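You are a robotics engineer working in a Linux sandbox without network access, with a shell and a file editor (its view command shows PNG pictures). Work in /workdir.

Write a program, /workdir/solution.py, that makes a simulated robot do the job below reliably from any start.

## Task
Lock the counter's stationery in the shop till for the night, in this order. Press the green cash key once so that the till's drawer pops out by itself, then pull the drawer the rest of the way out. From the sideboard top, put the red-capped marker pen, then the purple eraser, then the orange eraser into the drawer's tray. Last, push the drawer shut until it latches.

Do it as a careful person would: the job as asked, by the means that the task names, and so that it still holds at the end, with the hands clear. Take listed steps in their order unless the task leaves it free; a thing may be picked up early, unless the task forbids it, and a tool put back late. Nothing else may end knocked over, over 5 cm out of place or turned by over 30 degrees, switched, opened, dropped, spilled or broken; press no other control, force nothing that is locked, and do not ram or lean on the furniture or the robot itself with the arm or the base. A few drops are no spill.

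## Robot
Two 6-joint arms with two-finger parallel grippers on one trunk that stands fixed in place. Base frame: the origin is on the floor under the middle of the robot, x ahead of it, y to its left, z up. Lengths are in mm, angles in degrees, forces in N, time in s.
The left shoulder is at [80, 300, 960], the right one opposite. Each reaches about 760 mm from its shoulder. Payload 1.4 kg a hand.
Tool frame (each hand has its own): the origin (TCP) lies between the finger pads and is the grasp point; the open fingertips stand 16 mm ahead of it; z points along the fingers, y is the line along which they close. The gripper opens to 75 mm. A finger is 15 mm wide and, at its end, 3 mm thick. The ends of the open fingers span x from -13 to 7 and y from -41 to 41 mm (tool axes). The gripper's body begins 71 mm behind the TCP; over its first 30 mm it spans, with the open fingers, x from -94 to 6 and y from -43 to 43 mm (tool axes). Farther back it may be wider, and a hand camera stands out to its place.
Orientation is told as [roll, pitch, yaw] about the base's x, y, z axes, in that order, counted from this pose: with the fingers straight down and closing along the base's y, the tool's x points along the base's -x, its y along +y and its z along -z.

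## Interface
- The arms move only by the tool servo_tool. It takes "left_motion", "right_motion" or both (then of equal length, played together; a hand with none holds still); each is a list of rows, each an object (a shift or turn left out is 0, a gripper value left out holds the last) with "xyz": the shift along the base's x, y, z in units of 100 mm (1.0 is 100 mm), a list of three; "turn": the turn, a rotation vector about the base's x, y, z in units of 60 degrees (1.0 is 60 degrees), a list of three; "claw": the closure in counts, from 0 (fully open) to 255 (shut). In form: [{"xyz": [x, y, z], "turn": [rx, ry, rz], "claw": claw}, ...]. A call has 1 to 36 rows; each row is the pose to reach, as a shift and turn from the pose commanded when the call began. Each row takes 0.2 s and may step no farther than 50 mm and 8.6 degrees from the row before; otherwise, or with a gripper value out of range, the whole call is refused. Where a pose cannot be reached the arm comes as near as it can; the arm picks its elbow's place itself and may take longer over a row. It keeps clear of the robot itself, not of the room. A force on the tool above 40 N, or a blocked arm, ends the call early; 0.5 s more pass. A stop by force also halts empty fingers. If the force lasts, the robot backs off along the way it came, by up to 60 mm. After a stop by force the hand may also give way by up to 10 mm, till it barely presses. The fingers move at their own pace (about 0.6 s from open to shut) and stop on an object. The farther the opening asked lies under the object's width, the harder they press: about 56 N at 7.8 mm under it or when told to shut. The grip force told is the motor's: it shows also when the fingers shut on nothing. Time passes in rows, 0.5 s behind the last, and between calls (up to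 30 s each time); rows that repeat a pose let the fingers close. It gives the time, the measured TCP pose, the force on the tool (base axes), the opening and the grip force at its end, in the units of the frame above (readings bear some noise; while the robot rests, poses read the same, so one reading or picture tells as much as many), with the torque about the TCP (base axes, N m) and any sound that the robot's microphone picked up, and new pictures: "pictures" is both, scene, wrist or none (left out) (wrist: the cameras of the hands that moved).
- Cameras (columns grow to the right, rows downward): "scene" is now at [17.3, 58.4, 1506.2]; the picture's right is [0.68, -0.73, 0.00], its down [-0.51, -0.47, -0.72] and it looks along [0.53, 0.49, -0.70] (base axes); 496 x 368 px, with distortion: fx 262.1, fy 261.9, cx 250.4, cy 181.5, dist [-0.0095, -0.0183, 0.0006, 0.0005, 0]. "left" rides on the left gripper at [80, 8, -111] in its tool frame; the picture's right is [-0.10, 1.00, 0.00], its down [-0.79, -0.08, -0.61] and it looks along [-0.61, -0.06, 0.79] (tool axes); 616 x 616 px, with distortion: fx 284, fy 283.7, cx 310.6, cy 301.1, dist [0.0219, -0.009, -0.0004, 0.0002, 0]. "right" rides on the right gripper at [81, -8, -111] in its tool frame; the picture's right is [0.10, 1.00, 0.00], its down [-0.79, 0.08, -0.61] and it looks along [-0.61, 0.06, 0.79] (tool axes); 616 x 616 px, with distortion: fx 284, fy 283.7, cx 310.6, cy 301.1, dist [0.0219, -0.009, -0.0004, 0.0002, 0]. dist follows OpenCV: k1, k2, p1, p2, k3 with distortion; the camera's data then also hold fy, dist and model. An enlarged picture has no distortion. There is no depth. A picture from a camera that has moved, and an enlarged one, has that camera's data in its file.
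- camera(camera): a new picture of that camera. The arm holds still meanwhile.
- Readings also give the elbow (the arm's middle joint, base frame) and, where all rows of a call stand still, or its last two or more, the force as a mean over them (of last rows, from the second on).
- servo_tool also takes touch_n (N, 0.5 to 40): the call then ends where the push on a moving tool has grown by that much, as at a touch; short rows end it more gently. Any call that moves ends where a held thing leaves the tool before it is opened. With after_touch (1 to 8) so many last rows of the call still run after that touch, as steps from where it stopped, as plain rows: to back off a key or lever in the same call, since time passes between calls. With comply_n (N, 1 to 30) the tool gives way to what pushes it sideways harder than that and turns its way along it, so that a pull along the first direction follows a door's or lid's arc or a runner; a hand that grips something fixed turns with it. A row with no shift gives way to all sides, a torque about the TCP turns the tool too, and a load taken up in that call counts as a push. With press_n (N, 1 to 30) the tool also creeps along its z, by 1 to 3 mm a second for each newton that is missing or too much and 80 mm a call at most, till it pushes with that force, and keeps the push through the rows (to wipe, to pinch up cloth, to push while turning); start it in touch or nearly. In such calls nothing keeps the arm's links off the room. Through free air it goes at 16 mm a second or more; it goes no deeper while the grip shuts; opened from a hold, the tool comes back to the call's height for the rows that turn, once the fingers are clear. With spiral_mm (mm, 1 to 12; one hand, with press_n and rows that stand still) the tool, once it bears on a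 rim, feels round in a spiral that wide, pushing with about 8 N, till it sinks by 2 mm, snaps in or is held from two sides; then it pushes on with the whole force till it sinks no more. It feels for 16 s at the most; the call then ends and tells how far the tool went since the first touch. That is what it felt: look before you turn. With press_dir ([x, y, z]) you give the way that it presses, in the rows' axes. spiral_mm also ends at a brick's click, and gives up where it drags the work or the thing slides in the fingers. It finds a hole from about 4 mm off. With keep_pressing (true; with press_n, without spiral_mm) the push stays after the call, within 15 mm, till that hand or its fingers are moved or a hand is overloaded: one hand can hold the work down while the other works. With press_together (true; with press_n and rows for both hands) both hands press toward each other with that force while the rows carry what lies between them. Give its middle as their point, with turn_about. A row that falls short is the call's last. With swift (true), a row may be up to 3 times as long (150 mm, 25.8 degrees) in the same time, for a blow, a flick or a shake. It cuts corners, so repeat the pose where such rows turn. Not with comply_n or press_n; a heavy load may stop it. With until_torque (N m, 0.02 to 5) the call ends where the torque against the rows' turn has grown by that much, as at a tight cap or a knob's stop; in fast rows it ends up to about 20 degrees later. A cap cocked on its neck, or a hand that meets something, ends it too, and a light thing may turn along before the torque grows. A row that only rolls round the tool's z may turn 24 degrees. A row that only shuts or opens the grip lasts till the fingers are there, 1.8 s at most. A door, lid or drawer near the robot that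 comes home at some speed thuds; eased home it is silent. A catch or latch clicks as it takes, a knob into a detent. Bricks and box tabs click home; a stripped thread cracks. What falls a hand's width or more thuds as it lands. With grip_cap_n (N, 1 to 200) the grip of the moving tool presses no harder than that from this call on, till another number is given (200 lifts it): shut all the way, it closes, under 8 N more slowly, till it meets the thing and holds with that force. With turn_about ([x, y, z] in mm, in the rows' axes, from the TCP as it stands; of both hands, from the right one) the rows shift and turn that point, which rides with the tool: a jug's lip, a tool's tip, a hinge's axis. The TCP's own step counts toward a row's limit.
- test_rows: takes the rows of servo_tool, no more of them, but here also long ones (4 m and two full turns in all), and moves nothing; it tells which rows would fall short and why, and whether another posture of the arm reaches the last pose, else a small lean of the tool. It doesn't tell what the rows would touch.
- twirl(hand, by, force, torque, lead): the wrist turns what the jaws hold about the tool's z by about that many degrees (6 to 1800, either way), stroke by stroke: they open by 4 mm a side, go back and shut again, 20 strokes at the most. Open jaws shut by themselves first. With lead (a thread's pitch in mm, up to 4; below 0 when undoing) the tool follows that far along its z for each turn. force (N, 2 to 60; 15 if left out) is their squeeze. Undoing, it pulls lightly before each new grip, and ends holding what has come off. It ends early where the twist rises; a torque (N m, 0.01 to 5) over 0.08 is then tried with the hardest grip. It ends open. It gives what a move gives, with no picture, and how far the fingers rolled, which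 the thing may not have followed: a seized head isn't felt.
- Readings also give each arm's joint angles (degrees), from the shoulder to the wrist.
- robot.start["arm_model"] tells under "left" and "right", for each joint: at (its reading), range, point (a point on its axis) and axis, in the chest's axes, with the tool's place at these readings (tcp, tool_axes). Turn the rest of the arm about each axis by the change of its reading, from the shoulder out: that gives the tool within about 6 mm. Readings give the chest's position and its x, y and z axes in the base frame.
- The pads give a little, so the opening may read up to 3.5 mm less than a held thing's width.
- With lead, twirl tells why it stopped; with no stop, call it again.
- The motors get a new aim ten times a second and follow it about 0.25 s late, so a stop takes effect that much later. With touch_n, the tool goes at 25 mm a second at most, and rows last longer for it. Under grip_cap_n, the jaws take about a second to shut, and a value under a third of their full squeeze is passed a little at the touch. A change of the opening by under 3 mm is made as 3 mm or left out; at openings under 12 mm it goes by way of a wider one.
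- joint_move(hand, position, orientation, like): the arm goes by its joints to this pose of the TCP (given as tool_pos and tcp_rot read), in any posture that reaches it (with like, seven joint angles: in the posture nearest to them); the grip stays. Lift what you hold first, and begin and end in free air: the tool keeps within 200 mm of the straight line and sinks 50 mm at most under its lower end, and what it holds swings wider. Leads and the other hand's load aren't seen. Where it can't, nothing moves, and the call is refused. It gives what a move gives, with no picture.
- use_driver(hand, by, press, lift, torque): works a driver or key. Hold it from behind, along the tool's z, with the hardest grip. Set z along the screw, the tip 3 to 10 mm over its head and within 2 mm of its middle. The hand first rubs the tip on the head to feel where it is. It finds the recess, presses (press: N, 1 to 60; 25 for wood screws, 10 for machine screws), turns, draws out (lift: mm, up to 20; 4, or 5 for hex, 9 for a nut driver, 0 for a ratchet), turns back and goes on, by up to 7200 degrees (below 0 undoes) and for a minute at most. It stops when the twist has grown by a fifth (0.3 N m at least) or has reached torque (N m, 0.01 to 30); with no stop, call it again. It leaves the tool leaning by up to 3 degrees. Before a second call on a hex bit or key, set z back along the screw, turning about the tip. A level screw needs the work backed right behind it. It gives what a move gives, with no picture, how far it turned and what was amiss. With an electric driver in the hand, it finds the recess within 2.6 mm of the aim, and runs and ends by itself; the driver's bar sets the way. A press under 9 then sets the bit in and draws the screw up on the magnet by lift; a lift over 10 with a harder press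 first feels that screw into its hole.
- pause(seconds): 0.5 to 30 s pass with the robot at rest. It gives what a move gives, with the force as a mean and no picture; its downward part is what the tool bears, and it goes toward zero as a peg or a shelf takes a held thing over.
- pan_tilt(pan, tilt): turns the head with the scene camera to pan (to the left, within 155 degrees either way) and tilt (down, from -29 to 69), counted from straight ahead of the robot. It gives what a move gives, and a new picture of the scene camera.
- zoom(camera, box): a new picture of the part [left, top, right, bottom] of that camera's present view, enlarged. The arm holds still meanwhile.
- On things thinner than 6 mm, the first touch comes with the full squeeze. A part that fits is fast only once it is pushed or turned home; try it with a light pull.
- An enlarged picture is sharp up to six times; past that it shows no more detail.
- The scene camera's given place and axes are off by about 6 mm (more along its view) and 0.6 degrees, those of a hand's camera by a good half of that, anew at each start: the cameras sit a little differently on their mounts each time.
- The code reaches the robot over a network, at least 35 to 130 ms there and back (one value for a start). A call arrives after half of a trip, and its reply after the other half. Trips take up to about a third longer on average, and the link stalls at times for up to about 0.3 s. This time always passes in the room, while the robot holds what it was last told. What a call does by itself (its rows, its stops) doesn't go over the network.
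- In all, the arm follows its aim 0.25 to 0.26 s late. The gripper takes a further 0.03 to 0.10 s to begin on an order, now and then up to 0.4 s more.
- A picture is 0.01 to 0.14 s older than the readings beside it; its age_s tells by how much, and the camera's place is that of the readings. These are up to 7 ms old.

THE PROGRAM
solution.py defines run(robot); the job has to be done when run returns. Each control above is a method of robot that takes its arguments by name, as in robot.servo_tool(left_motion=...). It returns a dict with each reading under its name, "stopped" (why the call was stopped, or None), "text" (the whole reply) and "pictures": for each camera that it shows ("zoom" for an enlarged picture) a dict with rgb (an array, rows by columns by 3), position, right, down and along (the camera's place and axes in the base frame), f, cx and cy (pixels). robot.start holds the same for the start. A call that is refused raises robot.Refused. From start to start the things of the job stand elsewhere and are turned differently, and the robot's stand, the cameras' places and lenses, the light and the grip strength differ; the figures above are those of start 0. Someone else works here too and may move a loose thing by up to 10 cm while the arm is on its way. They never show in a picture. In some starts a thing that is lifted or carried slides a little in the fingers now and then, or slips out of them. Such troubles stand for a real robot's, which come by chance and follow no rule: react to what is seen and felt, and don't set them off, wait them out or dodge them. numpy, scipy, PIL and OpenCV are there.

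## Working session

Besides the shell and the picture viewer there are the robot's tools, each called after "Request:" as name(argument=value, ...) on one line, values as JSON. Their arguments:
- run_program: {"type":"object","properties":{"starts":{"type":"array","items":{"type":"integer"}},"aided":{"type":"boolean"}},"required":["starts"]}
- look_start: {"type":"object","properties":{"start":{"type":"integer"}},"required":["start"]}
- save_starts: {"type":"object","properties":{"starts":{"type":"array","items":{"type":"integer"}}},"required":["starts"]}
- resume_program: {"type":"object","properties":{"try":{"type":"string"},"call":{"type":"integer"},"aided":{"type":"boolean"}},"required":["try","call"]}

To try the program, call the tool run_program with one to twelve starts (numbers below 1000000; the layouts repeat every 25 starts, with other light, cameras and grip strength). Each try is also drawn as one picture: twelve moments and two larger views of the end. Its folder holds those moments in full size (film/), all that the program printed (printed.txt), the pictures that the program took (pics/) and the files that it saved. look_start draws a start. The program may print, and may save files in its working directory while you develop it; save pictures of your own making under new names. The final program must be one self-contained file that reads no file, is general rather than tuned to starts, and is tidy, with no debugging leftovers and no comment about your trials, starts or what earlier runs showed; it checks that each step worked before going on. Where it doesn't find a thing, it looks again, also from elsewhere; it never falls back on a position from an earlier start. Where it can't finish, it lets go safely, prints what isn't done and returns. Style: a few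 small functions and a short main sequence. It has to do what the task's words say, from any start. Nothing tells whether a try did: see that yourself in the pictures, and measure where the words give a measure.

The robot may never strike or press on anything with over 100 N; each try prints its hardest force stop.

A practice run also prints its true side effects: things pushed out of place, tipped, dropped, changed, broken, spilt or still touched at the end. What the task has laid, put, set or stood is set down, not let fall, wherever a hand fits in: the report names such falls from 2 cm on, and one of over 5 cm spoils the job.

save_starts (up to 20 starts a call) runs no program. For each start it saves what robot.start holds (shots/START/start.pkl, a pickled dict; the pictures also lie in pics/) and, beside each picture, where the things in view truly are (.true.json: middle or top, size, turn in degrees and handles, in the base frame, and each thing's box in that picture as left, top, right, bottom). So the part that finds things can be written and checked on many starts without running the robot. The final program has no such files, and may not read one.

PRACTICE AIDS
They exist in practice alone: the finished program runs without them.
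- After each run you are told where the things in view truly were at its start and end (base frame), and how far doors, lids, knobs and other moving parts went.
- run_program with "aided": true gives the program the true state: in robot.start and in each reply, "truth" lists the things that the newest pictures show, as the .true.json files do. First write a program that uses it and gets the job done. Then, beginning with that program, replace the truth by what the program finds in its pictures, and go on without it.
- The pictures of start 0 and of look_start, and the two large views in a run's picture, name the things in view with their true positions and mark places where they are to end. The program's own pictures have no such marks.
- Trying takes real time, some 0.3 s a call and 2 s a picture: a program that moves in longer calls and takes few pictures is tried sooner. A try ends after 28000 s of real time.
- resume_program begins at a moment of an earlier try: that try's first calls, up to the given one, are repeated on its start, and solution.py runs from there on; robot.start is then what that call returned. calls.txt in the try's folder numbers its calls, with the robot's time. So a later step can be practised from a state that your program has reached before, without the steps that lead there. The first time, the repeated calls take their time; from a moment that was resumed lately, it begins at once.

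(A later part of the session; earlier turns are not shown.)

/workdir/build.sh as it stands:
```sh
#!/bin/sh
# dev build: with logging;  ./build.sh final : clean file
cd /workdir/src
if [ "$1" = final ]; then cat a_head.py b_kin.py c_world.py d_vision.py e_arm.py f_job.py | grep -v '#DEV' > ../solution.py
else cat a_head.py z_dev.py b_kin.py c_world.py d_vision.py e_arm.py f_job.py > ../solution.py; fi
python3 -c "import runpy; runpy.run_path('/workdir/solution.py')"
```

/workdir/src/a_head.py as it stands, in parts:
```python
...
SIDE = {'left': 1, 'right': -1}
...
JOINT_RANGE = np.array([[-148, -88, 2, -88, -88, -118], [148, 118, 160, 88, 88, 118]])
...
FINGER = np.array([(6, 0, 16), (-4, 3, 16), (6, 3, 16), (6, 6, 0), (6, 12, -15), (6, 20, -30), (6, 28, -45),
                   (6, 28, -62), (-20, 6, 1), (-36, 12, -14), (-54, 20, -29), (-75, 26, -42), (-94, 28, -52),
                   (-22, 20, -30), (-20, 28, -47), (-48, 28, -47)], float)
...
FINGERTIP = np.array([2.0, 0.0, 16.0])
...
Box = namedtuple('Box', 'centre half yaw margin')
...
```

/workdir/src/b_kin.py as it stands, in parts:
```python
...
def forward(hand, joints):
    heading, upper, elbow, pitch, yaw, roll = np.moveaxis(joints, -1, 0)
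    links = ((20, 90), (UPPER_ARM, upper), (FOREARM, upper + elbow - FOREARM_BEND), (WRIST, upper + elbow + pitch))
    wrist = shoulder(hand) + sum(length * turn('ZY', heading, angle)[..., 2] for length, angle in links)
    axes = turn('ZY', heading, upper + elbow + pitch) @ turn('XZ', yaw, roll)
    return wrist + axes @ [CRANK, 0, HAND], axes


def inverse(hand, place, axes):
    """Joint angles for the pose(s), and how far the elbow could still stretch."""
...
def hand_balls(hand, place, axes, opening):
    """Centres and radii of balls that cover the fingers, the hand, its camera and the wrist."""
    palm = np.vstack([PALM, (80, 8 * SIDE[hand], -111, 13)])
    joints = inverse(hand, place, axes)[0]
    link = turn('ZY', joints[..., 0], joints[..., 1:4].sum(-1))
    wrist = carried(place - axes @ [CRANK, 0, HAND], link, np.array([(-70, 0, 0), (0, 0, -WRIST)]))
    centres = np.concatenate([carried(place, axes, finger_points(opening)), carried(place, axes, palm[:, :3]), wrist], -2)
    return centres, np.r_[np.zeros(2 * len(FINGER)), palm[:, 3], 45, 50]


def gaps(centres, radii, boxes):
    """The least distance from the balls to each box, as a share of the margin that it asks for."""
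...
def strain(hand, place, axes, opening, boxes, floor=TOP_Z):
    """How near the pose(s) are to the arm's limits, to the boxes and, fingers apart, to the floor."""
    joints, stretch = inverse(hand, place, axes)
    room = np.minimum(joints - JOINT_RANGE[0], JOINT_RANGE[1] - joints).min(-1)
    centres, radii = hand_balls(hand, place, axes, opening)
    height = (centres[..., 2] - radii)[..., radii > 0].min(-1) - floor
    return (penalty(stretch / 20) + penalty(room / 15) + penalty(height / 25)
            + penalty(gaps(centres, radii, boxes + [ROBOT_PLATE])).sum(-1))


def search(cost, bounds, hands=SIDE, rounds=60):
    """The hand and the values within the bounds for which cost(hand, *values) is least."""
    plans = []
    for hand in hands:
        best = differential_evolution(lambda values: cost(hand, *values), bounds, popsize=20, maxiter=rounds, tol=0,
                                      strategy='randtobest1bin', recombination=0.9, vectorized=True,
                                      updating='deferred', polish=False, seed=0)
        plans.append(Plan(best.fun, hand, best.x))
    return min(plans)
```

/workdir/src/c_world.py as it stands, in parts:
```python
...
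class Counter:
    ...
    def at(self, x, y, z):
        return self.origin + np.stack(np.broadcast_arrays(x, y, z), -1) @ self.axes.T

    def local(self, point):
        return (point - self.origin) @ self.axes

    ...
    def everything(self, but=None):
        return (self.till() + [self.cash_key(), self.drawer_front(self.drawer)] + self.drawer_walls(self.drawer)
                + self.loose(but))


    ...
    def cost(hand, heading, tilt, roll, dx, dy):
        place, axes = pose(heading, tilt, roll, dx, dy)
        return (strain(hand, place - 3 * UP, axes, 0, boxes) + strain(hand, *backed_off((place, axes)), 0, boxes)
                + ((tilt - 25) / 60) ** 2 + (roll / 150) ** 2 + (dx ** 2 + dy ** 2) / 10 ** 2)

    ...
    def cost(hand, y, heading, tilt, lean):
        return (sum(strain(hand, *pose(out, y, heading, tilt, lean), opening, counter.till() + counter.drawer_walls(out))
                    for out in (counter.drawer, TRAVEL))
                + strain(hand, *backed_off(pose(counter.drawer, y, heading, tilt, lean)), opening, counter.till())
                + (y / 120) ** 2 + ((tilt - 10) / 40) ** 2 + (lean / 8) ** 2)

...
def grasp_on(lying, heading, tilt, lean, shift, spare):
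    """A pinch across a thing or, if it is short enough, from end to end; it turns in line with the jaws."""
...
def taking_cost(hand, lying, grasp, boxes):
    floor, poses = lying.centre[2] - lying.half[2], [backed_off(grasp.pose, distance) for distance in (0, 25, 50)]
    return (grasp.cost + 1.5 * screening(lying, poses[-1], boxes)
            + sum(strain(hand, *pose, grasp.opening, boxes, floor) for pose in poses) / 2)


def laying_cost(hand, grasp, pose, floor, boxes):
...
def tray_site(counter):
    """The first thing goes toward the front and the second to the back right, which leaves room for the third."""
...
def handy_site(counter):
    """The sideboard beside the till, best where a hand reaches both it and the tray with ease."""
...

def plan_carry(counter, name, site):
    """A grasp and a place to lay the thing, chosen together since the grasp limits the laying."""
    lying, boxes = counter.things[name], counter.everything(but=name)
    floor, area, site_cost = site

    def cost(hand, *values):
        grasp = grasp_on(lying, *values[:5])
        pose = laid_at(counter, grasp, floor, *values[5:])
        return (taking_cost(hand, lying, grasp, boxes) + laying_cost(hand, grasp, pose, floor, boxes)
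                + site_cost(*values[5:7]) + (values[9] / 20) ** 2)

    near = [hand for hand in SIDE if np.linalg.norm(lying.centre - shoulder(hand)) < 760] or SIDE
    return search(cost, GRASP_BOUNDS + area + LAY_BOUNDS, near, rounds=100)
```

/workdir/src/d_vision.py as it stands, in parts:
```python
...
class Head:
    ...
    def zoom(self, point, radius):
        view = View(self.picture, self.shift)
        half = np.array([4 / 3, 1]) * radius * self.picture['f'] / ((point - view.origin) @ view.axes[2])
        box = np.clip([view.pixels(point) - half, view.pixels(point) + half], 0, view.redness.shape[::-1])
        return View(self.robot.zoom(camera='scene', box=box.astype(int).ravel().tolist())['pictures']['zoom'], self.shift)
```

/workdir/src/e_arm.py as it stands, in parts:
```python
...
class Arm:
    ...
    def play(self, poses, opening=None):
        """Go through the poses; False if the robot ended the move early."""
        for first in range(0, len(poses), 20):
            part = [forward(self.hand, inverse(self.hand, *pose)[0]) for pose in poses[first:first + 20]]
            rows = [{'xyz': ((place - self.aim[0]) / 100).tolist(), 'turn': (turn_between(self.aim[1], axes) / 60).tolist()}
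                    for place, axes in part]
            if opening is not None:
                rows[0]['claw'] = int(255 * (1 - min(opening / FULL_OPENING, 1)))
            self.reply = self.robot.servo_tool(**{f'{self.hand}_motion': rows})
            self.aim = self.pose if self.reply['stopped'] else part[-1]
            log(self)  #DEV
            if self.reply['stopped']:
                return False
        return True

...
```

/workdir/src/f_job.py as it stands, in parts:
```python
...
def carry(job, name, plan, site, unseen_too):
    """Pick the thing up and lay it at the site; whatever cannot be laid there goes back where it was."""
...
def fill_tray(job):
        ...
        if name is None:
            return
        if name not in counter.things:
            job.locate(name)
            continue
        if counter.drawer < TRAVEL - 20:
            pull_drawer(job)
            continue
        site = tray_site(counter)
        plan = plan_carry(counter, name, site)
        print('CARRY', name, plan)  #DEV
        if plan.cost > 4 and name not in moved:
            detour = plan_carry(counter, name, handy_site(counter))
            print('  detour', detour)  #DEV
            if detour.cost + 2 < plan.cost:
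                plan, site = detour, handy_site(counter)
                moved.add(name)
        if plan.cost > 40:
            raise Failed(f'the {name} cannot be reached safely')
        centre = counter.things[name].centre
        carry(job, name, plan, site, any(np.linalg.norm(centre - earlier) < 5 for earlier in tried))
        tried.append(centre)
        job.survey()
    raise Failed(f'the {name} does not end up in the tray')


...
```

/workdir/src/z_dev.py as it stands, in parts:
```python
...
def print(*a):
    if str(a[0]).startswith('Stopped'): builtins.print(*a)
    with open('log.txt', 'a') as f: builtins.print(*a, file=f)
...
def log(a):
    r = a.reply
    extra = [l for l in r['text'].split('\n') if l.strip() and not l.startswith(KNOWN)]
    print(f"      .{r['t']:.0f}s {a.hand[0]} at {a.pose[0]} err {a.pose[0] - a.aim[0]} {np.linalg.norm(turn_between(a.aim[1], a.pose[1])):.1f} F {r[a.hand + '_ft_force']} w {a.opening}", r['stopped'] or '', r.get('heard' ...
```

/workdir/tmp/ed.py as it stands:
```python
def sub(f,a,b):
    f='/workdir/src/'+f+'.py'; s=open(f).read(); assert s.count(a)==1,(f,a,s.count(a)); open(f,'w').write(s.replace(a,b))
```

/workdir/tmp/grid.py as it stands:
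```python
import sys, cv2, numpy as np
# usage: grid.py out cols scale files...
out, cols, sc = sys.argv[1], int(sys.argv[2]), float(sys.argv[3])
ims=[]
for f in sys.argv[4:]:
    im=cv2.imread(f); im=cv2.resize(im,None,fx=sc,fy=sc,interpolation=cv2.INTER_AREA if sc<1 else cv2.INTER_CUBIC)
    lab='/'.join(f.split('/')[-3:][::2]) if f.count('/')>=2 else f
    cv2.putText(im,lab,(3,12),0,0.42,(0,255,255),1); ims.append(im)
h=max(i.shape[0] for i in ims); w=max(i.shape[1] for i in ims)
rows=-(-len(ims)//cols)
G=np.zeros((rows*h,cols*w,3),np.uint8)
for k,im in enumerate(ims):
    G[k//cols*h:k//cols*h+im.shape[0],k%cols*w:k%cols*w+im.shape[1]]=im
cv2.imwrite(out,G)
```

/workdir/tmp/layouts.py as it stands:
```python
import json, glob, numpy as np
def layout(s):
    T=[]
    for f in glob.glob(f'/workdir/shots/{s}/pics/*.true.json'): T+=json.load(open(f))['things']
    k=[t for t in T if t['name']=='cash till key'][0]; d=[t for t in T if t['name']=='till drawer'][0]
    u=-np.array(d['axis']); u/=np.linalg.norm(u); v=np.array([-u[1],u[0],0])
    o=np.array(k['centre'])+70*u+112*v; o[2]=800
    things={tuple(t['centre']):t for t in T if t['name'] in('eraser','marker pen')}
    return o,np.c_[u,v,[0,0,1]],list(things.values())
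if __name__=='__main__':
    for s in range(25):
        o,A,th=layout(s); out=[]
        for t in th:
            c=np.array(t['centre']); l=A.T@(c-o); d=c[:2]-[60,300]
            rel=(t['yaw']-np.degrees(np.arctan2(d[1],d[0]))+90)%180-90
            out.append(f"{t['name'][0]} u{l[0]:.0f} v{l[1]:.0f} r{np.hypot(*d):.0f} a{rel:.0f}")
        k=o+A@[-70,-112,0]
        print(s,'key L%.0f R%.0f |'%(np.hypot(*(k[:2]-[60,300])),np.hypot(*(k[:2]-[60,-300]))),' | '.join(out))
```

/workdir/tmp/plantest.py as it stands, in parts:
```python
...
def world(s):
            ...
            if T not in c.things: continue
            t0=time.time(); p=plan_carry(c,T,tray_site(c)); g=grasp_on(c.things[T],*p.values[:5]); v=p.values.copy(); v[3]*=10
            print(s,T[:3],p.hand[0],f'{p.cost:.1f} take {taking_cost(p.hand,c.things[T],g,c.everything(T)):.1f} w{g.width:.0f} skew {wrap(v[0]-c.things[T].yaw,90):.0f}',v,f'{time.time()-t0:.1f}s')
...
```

```bash
cd /workdir; python3 tmp/summ.py runs/012_*; cat > tmp/trays.py <<'E'
# montage of the last open-drawer zoom of each run
import sys,glob,cv2,numpy as np
ims=[]
for d in sys.argv[1:]:
    Z=sorted(glob.glob(d+'/pics/*zoom.png')); im=cv2.imread(Z[-4])[40:330,60:460]
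    im=np.uint8(255*(im/255)**0.8); cv2.putText(im,d.split('start')[1],(4,16),0,0.6,(0,255,255),2); ims.append(cv2.resize(im,(320,232),interpolation=cv2.INTER_AREA))
while len(ims)%4: ims.append(ims[0]*0)
cv2.imwrite('/workdir/tmp/g.png',np.vstack([np.hstack(ims[i:i+4]) for i in range(0,len(ims),4)]))
E
python3 tmp/trays.py runs/011_* runs/012_*
```

```text
012_start301 D1 235s key c1.2 e(4,-4,7)s0.9 pr4T D103 PULL w16 D151
 mar l c1.0 h-44>-52 t15>16 e(-5,1,2)s0.9 t-1 w16 L-0 D145 d(7,1)z25 s0.8
 pur l c0.9 h-7>-43 t32>32 e(-2,-3,3)s0.9 t-2 w21 L3 D147 d(5,1)z22 s0.9
 ora l c3.6 h15>-51 t46>29 e(-3,-1,6)s0.9 t1 w21 L-1 D146 d(9,2)z22 s0.9
 PUSH 6T D1
012_start302 D-1 259s key c0.6 e(-1,5,14)s0.9 pr-6T D102 PULL w16 D150
 mar l c1.8 h-15>-95 t44>45 e(-1,-7,9)s0.9 t-5 w15 L2 D146 d(1,6)z25 s0.6
 pur r c2.6 h-18>74 t50>46 e(0,6,9)s0.7 t-2 w21 L-5 D145 d(-2,6)z22 s1.0
 ora l c4.3 h-21>-88 t47>44 det6.3 e(1,-10,10)s0.9 t-2 w21 L2 D145 d(3,14)z22 s0.8
 PUSH 3T D-1
012_start306 D0 246s key c1.3 e(10,17,11)s0.8 | c1.4 e(3,-0,10)s0.8 pr4T D102 PULL w16 D150
 mar l c1.0 h-47>-50 t16>16 e(-5,0,-1)s0.9 t1 w16 L1 D143 d(10,1)z25 s0.8
 pur l c1.3 h-71>-42 t44>38 e(-8,-10,-3)s0.5 t5 w21 tr!0.28 L6 D144 d(3,2)z22 s0.9
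 ora l c3.3 h7>-46 t45>28 e(2,4,6)s0.8 t-1 w21 L-3 D136 d(15,2)z22 s0.9
 PUSH 8T D0
012_start307 D-1 257s key c0.5 e(-1,3,-4)s0.9 pr-1T D102 PULL w16 D150
 mar l c1.1 h-57>-98 t30>30 e(-8,-7,-5)s0.9 t-1 w16 L1 D143 d(-6,-0)z25 s0.6
 pur l c4.0 h-18>-2 t46>46 det3.5 e(-9,-10,-6)s0.9 t0 w61 L9 D141 d(3,-1)z22 s1.0
 ora l c7.9 h-15>-90 t41>41 det7.4 e(-9,-9,-4)s0.9 t2 w22 tr!0.37 L4 D141 d(-0,-2)z22 s0.9
 PUSH 1T D-1
012_start308 D-1 273s key c0.5 e(24,6,5)s1.0 | c0.6 e(-1,0,7)s1.0 pr3T D102 PULL w16 D149
 mar r c3.8 h-11>-93 t48>48 e(-3,15,15)s0.9 t2 w15 L-11 <<120s right hand out of reach, approached as far as the arm can: r>> D149 d(8,13)z25 s0.9
 pur r c6.6 h-79>-16 t6>12 det1.4 NONE40 D149 d(109,299)z6 s0.9
 pur r c9.2 h-79>-14 t-19>0 e(-2,11,5)s0.9 t7 w21 L-3 D149 d(10,5)z22 s0.9
 ora r c9.6 h5>3 t51>40 det8.3 e(5,14,6)s0.7 t7 w21 L4 D146 d(-4,1)z22 s0.8
 PUSH 10T D-1
012_start309 D0 268s key c0.6 e(12,6,1)s0.9 | c0.6 e(1,2,1)s0.9 pr1T D102 PULL w16 D149
 mar l c1.6 h-14>-94 t45>46 e(1,-7,-0)s0.9 t3 w16 L3 D147 d(1,8)z25 s0.8
 pur l c6.2 h15>-21 t50>49 det7.5 e(4,-5,0)s1.0 t4 w61 L7 D144 d(2,2)z22 s0.9
 ora l c3.0 h-55>-91 t41>33 e(-0,-6,2)s0.7 t2 w21 L3 D142 d(5,-2)z22 s0.9
 PUSH 3T D-1
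012_start325 D-1 284s key c0.7 e(4,-22,-5)s0.9 | c0.7 e(1,2,-6)s0.9 pr1T D102 PULL w16 D150
 mar l c1.0 h100>-49 t14>14 NONE40 D150 d(143,481)z9 s0.9
 mar l c1.0 h100>-50 t13>13 e(-3,2,1)s0.9 t3 w16 L-2 D143 d(9,0)z25 s0.8
 pur l c3.8 h88>57 t4>11 e(-5,-1,-2)s0.9 t11 w0 D143 d(248,310)z6 s0.9
 pur l c12.0 h-38>44 t32>36 det3.1 e(-5,-2,-2)s0.9 t15 w0 D143 d(228,278)z6 s0.9
 pur l c3.8 h78>-47 t13>14 e(-7,1,-4)s0.9 t6 w21 L-1 D143 d(3,1)z22 s0.9
 ora l c3.7 h77>44 t46>41 e(-4,3,-2)s0.9 t1 w61 L-4 D142 d(4,-3)z22 s0.9
 PUSH 8T D-1
012_start328 D-1 237s key c1.2 e(-3,9,20)s1.0 pr-3T D101 PULL w16 D149
 mar l c1.2 h27>-53 t35>35 e(-4,4,17)s0.9 t-8 w15 L-3 D143 d(7,9)z25 s0.7
 pur l c1.5 h-48>-45 t32>34 e(-7,5,-2)s0.5 t3 w21 L11 D137 d(12,12)z22 s0.9
 ora l c6.2 h-34>46 t32>30 det5.9 e(5,5,9)s0.8 t-0 w21 L-0 D135 d(9,4)z22 s0.8
 PUSH 14T D-1
```

View /workdir/tmp/g.png

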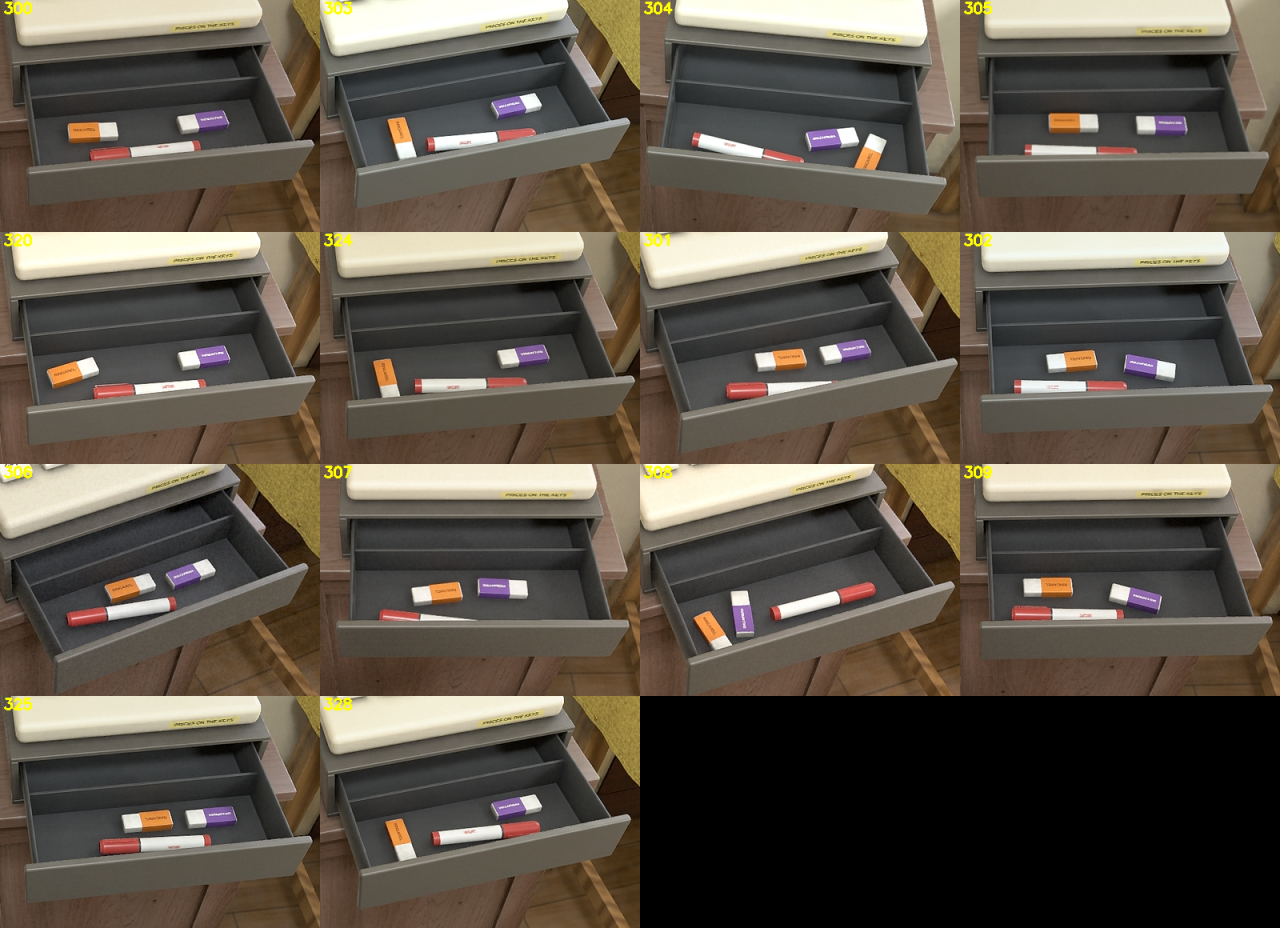

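```bash
cd /workdir; cat > tmp/show.sh <<'E'
#!/bin/sh
# show.sh dir pattern before after
grep -m${5:-1} "$2" -B$3 -A$4 $1/log.txt | sed 's/\(left\|right\) joints allow.*//; s/np.float64//g; s/array//g; s/  */ /g' | cut -c1-170
E
chmod +x tmp/show.sh; grep "seen\|CARRY\|close_in\|touched\|detour" runs/012_start325/log.txt | sed 's/np.float64//g; s/array//g; s/  */ /g' | cut -c1-150 | sed -n '7,42p'; tmp/show.sh runs/012_start308 "out of reach" 12 3;  ls runs/012_start325/pics | grep png | tr '\n' ' '
```

```text
 close_in 40 (([ 1.4, 2.5, -5.5]), (-2.0), (0.86))
 seen marker pen [-129.5 386.6 9. ] 100 0.9 base [278. 577.1 809. ]
 seen purple eraser [-11.2 215.7 6. ] -101 0.88 base [482.9 542.3 806. ]
 seen orange eraser [-29.8 367.7 6. ] 168 0.92 base [361.3 635.2 806. ]
 seen marker pen [-129.7 386.6 9. ] 100 0.9 base [277.9 577. 809. ]
 seen purple eraser [-11.2 216.2 6. ] -99 0.88 base [482.6 542.7 806. ]
 seen orange eraser [-29.7 367.7 6. ] 168 0.92 base [361.3 635.3 806. ]
CARRY marker pen Plan(cost=(1.0333167834502557), hand='left', values=([ 100.2, 13.6, -0.8, 0. , 35.8, -280.2, 0.1, -48.9, 13.9, -8.6]))
 close_in 85 (([-4.9, 0.1, -1.5]), (-1.3), (0.94))
 close_in 40 None
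 seen marker pen [-137.6 481.3 9. ] 100 0.89 base [204.6 637.5 809. ]
 seen purple eraser [-11.2 216.4 6. ] -99 0.88 base [482.5 542.8 806. ]
 seen orange eraser [-28.8 367.4 6. ] 167 0.92 base [362.2 635.7 806. ]
CARRY marker pen Plan(cost=(1.011017918951042), hand='left', values=([ 99.8, 13. , -0.8, -0. , 36. , -280. , 0.1, -49.9, 13.3, -7.9]))
 close_in 85 (([-3.2, 0.9, 0.9]), (-1.3), (0.94))
 close_in 40 (([-3.4, 1.7, 0.8]), (-1.2), (0.94))
 touched 2.760539240833964 [-6.6 -0.9 1.8] width 15.6
 seen marker pen [-271.4 0.1 25. ] -47 0.82 base [455.3 205.5 825. ]
 seen purple eraser [-11.5 216.4 6. ] -99 0.88 base [482.3 542.5 806. ]
 seen orange eraser [-29.7 366.9 6. ] 169 0.92 base [361.9 634.7 806. ]
CARRY purple eraser Plan(cost=(3.837060986308688), hand='left', values=([ 87.8, 4.1, -9.2, 0. , 34.1, -255.3, -98.3, 57.4, 10.6, -8.9]))
 close_in 85 (([-5.4, -1.5, -1.7]), (-0.6), (0.9))
 close_in 40 (([-5.3, -0.8, -2.4]), (-0.3), (0.9))
 touched 11.186497273237933 [-5. 1.6 13.7] width 0.0
 seen marker pen [-271.4 0.1 25. ] -47 0.82 base [455.3 205.5 825. ]
 seen purple eraser [ -6.9 211.4 6. ] -102 0.88 base [489. 542.3 806. ]
 seen orange eraser [-28.8 367.4 6. ] 167 0.92 base [362.2 635.7 806. ]
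CARRY purple eraser Plan(cost=(11.972677952591988), hand='left', values=([ -38.5, 32. , -0.4, 0.1, 35.8, -238.2, -62.8, 44.5, 36. , -0.1]))
 detour Plan(cost=(3.127236826411181), hand='left', values=([ 88.9, 2.2, -10. , 0.1, 33.7, -140.3, 271.7, 35.4, 2.2, -1.3]))
 close_in 85 (([-5.7, -1.6, -2.7]), (-0.8), (0.91))
 close_in 40 (([-5. , -2.5, -2.1]), (-0.9), (0.91))
 touched 14.857063038993829 [-5.1 2.2 16.7] width 0.0
 seen marker pen [-271.5 -0.3 25. ] -47 0.82 base [455.5 205.2 825. ]
 seen purple eraser [ -9.9 215.7 6. ] -104 0.9 base [483.8 543.2 806. ]
 seen orange eraser [-29.8 367.7 6. ] 168 0.92 base [361.3 635.3 806. ]
CARRY purple eraser Plan(cost=(3.8381006887219926), hand='left', values=([ 78. , 13.3, -8.5, 0.3, 27.9, -240.5, -81. , -46.9, 14.3, 8.4]))
 .109s r at [ 414.7 -346.4 858.8] err [1.8 1.3 3.2] 1.3 F [0.3, 0.6, 0.7] w 15.1 
 .110s r at [ 413.2 -346.7 854.7] err [0.7 1. 3.1] 1.0 F [-5.0, -1.0, 1.1] w 15.1 
 .111s r at [ 413.3 -345.5 851.6] err [0.2 1.9 4. ] 0.8 F [-3.9, -1.6, 0.7] w 15.1 
 .111s r at [ 414.5 -345.1 847.2] err [0.8 2.8 3.6] 0.8 F [2.1, -0.5, 1.8] w 15.1 
 .112s r at [ 415.5 -346.6 843.2] err [2. 2. 3.6] 1.0 F [-0.3, 0.5, 1.8] w 15.1 
 .113s r at [ 414.6 -346.5 840.7] err [1.9 1.9 5.1] 1.0 F [-0.1, 0.3, 0.7] w 15.1 
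 .114s r at [ 414.4 -346.4 835.6] err [2. 1.9 4. ] 0.9 F [-0.1, 0.0, 1.4] w 15.1 
 .115s r at [ 414.3 -346.5 833.6] err [2. 1.7 6. ] 0.8 F [0.2, 0.2, 2.0] w 15.1 
 .116s r at [ 414.4 -347.8 832.6] err [2.1 0.4 9. ] 0.7 F [-0.7, 0.5, 3.6] w 15.1 
 laid -11.012789829073085 [ 0.2 -1.5 -11. ]
 .116s r at [ 414.8 -348.3 831.3] err [ 2.5 -0.1 7.7] 1.0 F [-3.0, -1.1, 3.4] w 29.2 
 .118s r at [ 412. -348.1 938.9] err [-2.2 -1.8 -4.7] 1.0 F [-0.1, -0.8, -1.7] w 29.2 
 .120s r at [ 416.8 -342.7 966.8] err [ 1.8 -5.5 -15.8] 0.4 F [-0.1, -0.9, -2.4] w 29.2 right hand out of reach, approached as far as the arm can: row 2 (row 2: joint 4 a
 travel (0, 0) 0.0
 .124s r at [-149.5 -567.3 1031.1] err [ -4.7 -5.2 -12.4] 0.9 F [0.9, -0.4, -0.2] w 29.2 
SURVEY drawer 149.0
000_left.png 000_right.png 000_scene.png 008_scene.png 009_scene.png 010_zoom.png 011_zoom.png 012_zoom.png 017_left.png 019_left.png 023_left.png 025_left.png 040_zoom.png 041_zoom.png 071_zoom.png 072_zoom.png 076_left.png 078_left.png 082_zoom.png 083_zoom.png 087_left.png 089_left.png 121_zoom.png 122_zoom.png 126_left.png 128_left.png 144_zoom.png 145_zoom.png 149_left.png 151_left.png 165_zoom.png 166_zoom.png 170_left.png 172_left.png 202_zoom.png 203_zoom.png 206_left.png 208_left.png 238_zoom.png 239_zoom.png 260_zoom.png 261_zoom.png 
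```

```bash
cd /workdir; tmp/show.sh runs/012_start325 "touched 11.1" 14 2; grep "out of reach" runs/012_start308/log.txt | cut -c100-400; P=runs/012_start325/pics; python3 tmp/grid.py tmp/g.png 3 0.75 $P/122_zoom.png $P/128_left.png $P/151_left.png
```

```text
 .132s l at [472.2 539.5 909.1] err [-4.6 -1.4 5.8] 0.3 F [0.8, 1.6, 1.2] w 57.6 
 .133s l at [473.4 540.4 909.1] err [-0. -2.2 4.9] 0.3 F [3.3, 1.5, 1.9] w 57.6 
 close_in 85 (([-5.4, -1.5, -1.7]), (-0.6), (0.9))
 .134s l at [473.5 540.5 864.8] err [0. 0.2 8.1] 0.9 F [2.9, 1.6, 1.5] w 57.6 
 close_in 40 (([-5.3, -0.8, -2.4]), (-0.3), (0.9))
 .135s l at [472.7 540.4 861.9] err [-0.8 -0.5 5.9] 0.6 F [-3.0, -0.9, 0.9] w 57.6 
 .136s l at [475.2 542.1 835.1] err [-0.2 0.4 7.1] 0.7 F [-2.6, -1.1, 1.1] w 57.6 
 .136s l at [475.9 541.4 831.3] err [ 0.4 -0. 7.3] 0.8 F [0.6, -0.3, 1.7] w 57.6 
 .137s l at [476.3 542.1 829.9] err [1.1 0.5 9.9] 0.9 F [0.4, 0.3, 2.7] w 57.6 
 .138s l at [476.3 542.3 829.7] err [ 1.1 0.7 13.7] 0.9 F [-0.6, -0.5, 4.4] w 57.6 
 .139s l at [476.4 542.6 828.9] err [ 1.2 1. 16.9] 1.1 F [-1.4, -1.0, 6.2] w 57.6 
 .139s l at [475.8 544.2 827.9] err [ 0.6 2.6 19.9] 1.4 F [1.2, -1.0, 7.6] w 57.6 
 .140s l at [476.1 544.7 827.2] err [ 0.9 3.1 23.2] 1.7 F [-3.8, -4.1, 9.6] w 57.6 
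 .141s l at [470.4 543.3 829.7] err [-4.8 1.7 25.7] 2.0 F [-5.2, -3.3, 11.0] w 0.0 
 touched 11.186497273237933 [-5. 1.6 13.7] width 0.0
 .142s l at [483. 544.8 828.5] err [ 7.8 3.2 24.5] 3.1 F [-1.6, -3.4, 6.5] w 58.0 
 .144s l at [470.1 536.6 856.3] err [-3. -4.1 -9.7] 1.0 F [4.2, 2.3, -1.9] w 58.1 
ight hand out of reach, approached as far as the arm can: row 2 (row 2: joint 4 at its end (1 is at the shoulder); short by 12.0 mm and 0.0 degrees) right joints allow a turn about the tool's z of: [10.0, -20.0]
```

View /workdir/tmp/g.png

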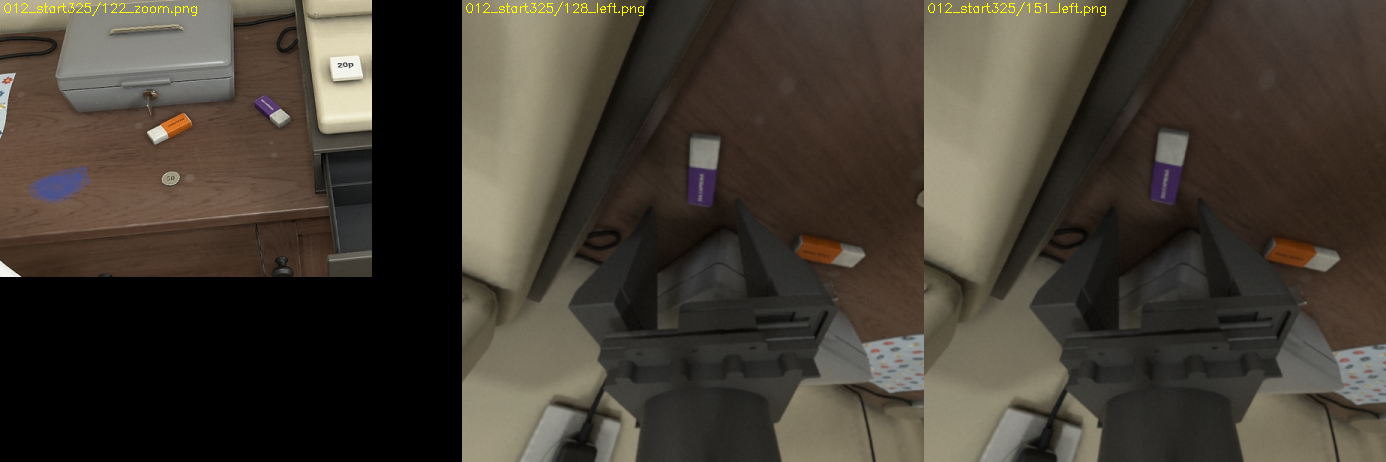

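```bash
cd /workdir; grep "TILL\|close_in" runs/012_start325/log.txt | head -5 | cut -c1-100; cat > tmp/t.py <<'E'
import sys; sys.argv=sys.argv[:1]; __name__='x'
exec(open('/workdir/tmp/plantest.py').read())
c=world(0); c.drawer=143
b=Box(c.at(-11.5,216.4,6),np.array([31,11,6.]),-99,10); B=c.everything('purple eraser')
for v in ([87.8,4.1,-9.2,0.,34.1],[88.9,2.2,-10.,0.1,33.7],[78.,13.3,-8.5,0.3,27.9]):
    g=grasp_on(b,*map(np.array,v)); ce,ra=hand_balls('left',*g.pose,g.opening)
    G=np.array([gaps(ce[i:i+1],ra[i:i+1],B)*[k.margin for k in B] for i in range(len(ce))])
    for j in np.argsort(G.min(0))[:3]: i=G[:,j].argmin(); print(j,round(G[i,j],1),'ball',i,c.local(ce[i]),ra[i],end=' | ')
    print()
E
python3 tmp/t.py
```

```text
TILL [640.1 419.2 800. ] 45.657283664196704 2.864496936287992
   close_in 85 (array([  2. , -21.5,  -5.6]), np.float64(-1.3), np.float64(0.8))
   close_in 40 (array([  3.5, -22.1,  -5.1]), np.float64(-2.2), np.float64(0.87))
   close_in 85 (array([ 0.4,  0.1, -5.8]), np.float64(-2.3), np.float64(0.89))
   close_in 40 (array([ 1.4,  2.5, -5.5]), np.float64(-2.0), np.float64(0.86))
10 7.5 ball 12 [  8. 326.  67.] 0.0 | 1 7.6 ball 47 [-94. 176. 121.] 13.0 | 0 9.9 ball 22 [ 13. 175.  71.] 0.0 | 
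10 4.1 ball 39 [ 16. 314.  88.] 7.0 | 1 11.5 ball 47 [-90. 180. 123.] 13.0 | 0 13.7 ball 22 [ 17. 179.  72.] 0.0 | 
10 3.8 ball 11 [ 12. 305.  69.] 0.0 | 0 7.6 ball 23 [ -2. 173.  85.] 0.0 | 1 13.8 ball 47 [-107.  182.  106.] 13.0 | 
```

```bash
cd /workdir; cat > tmp/e.py <<'E'
exec(open('/workdir/tmp/ed.py').read())
sub('b_kin','''    """Centres and radii of balls that cover the fingers, the hand, its camera and the wrist."""''',
'''    """Centres and radii of balls that cover the fingers, the hand, its camera and the wrist.
    They swell toward the back, since the hand never stands at quite the angle that it reads."""''')
sub('b_kin',"""    return centres, np.r_[np.zeros(2 * len(FINGER)), palm[:, 3], 45, 50]
""","""    return centres, np.r_[np.tile(0.04 * np.linalg.norm(FINGER - FINGERTIP, axis=1), 2), palm[:, 3] + 4, 45, 50]
""")
sub('b_kin',"""    height = (centres[..., 2] - radii)[..., radii > 0].min(-1) - floor
""","""    height = (centres[..., 2] - radii)[..., 2 * len(FINGER):].min(-1) - floor
""")
sub('b_kin','''def search(cost, bounds, hands=SIDE, rounds=60):
    """The hand and the values within the bounds for which cost(hand, *values) is least."""
    plans = []
    for hand in hands:
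        best = differential_evolution(lambda values: cost(hand, *values), bounds, popsize=20, maxiter=rounds, tol=0,
                                      strategy='randtobest1bin', recombination=0.9, vectorized=True,
                                      updating='deferred', polish=False, seed=0)
''','''def search(cost, bounds, hands=SIDE, sectors=1):
    """The hand and the values within the bounds for which cost(hand, *values) is least.
    The first value's range is searched sector by sector."""
    plans = []
    for hand, sector in itertools.product(hands, itertools.pairwise(np.linspace(*bounds[0], sectors + 1))):
        best = differential_evolution(lambda values: cost(hand, *values), [sector] + bounds[1:], popsize=14, tol=0,
                                      maxiter=10 * len(bounds), strategy='randtobest1bin', recombination=0.9,
                                      vectorized=True, updating='deferred', polish=False, seed=0)
''')
sub('c_world','''def plan_carry(counter, name, site):
    """A grasp and a place to lay the thing, chosen together since the grasp limits the laying."""''','''def plan_carry(counter, name, site, missed):
    """A grasp and a place to lay the thing, chosen together since the grasp limits the laying.
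    Grasps like those of the plans that have missed are avoided."""''')
sub('c_world',"""        return (taking_cost(hand, lying, grasp, boxes) + laying_cost(hand, grasp, pose, floor, boxes)
                + site_cost(*values[5:7]) + (values[9] / 20) ** 2)
""","""        alike = sum(np.exp(-(((np.transpose(values[:3]) - plan.values[:3]) / 12) ** 2).sum(-1))
                    for plan in missed if plan.hand == hand)
        return (taking_cost(hand, lying, grasp, boxes) + laying_cost(hand, grasp, pose, floor, boxes)
                + site_cost(*values[5:7]) + (values[9] / 20) ** 2 + 2 * alike)
""")
sub('c_world',"near, rounds=100)","near, sectors=4)")
sub('e_arm',"""            part = [forward(self.hand, inverse(self.hand, *pose)[0]) for pose in poses[first:first + 20]]
""","""            part = [forward(self.hand, np.clip(inverse(self.hand, *pose)[0], *JOINT_RANGE))
                    for pose in poses[first:first + 20]]
""")
E
python3 tmp/e.py; sed -i 's/plan_carry(c,T,tray_site(c))/plan_carry(c,T,tray_site(c),[])/' tmp/plantest.py
(python3 tmp/plantest.py carry 0 3 20 24 > tmp/o1.txt &  python3 tmp/plantest.py carry 8 15 13 14 7 > tmp/o2.txt; wait); cat tmp/o1.txt tmp/o2.txt | grep -v array
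```

```text
0 pur l 4.6 take 3.3 w22 skew 7 [  87.    5.  -12.    1.   35. -281.   -9.   45.    6.   -0.] 6.7s
3 mar l 1.6 take 0.5 w18 skew 0 [  27.   36.   -4.   -1.   34. -280.  -32.  -53.   36.   -6.] 7.0s
3 pur l 2.1 take 0.1 w22 skew -0 [ -48.   29.    1.    0.   36. -247.  -85.  -44.   31.   11.] 7.0s
3 ora l 10.4 take 9.7 w22 skew -12 [ -34.   32.   12.   -3.   36. -261.   85.  -46.   29.    2.] 7.0s
20 pur l 1.4 take 0.1 w22 skew -0 [  20.   28.   -1.   -0.   36. -281.  -10.  -58.   30.   -7.] 6.7s
20 ora l 15.0 take 13.7 w22 skew 21 [  42.   46.    3.   -4.    9. -250.  -83.  -41.   40.    6.] 6.7s
24 pur l 1.4 take 0.1 w22 skew 2 [  34.   22.    0.   -0.   36. -277.    0.   45.   18.    0.] 6.7s
24 ora l 19.1 take 18.2 w22 skew 27 [  43.   26.    3.    1.    9. -259.  -70.   45.   26.   -0.] 6.5s
8 mar r 4.5 take 2.4 w18 skew 12 [ -12.   46.   13.   -2.   33. -273.   51.   89.   45.    4.] 14.2s
8 pur r 1.3 take 0.5 w22 skew 5 [ -78.    9.    4.   -0.   36. -254.  -70.   87.    9.   -4.] 13.9s
8 ora r 11.6 take 8.2 w22 skew -18 [   1.   50.  -14.   -0.    9. -242.   11.   90.   33.  -12.] 6.9s
15 mar l 1.3 take 0.1 w18 skew 0 [  68.   14.   -1.   -1.   36. -280.   20.  -52.   14.   -7.] 6.9s
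15 pur l 3.3 take 2.7 w62 skew 1 [ -46.   38.    0.    0.   36. -246.  -52.   42.   38.   -5.] 7.0s
15 ora l 7.4 take 5.1 w22 skew -19 [  98.    5.  -10.    6.   36. -266.  110.   45.   14.    4.] 6.8s
13 mar r 2.0 take 0.7 w18 skew -3 [  68.   45.   -3.   -3.   36. -280.   48.   97.   42.    4.] 13.0s
13 pur r 2.8 take 2.0 w22 skew 4 [  66.   24.   -7.   -3.   36. -254.  -70.  -82.   22.    1.] 13.2s
13 ora l 4.7 take 2.7 w22 skew 18 [ -90.   46.   10.   -0.   36. -248.   84.  -83.   40.    7.] 14.3s
14 mar l 2.8 take 0.4 w18 skew 0 [  45.   45.    0.   -2.   36. -272.   50.  -92.   47.    0.] 7.1s
14 pur l 4.5 take 0.2 w22 skew 1 [ -68.   37.    2.    0.   36. -261.  -65.  -26.   48.  -21.] 13.2s
14 ora l 10.4 take 6.5 w22 skew 17 [ -43.   53.   16.   -5.   35. -240.   60.  -90.   38.   15.] 6.9s
7 mar l 1.4 take 0.1 w18 skew -0 [ -56.   30.   -1.   -1.   36. -280.   48.  -97.   30.   -5.] 15.0s
7 pur l 4.4 take 3.3 w62 skew 3 [ -16.   45.    0.   -0.   36. -243.  -39.   -2.   44.   -7.] 7.5s
7 ora l 10.3 take 8.5 w22 skew -20 [ -16.   44.  -17.    1.    9. -267.  -95.  -23.   41.  -17.] 15.0s
```

```bash
cd /workdir; cat > tmp/e.py <<'E'
exec(open('/workdir/tmp/ed.py').read())
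sub('f_job',"""        site = tray_site(counter)
        plan = plan_carry(counter, name, site)
""","""        centre, site = counter.things[name].centre, tray_site(counter)
        missed = [plan for place, plan in tried if np.linalg.norm(place - centre) < 15]
        plan = plan_carry(counter, name, site, missed)
""")
sub('f_job',"detour = plan_carry(counter, name, handy_site(counter))","detour = plan_carry(counter, name, handy_site(counter), missed)")
sub('f_job',"""        centre = counter.things[name].centre
        carry(job, name, plan, site, any(np.linalg.norm(centre - earlier) < 5 for earlier in tried))
        tried.append(centre)
""","""        carry(job, name, plan, site, unseen_too=bool(missed))
        tried.append((centre, plan))
""")
E
python3 tmp/e.py; ./build.sh
```

```text
(no output)
```

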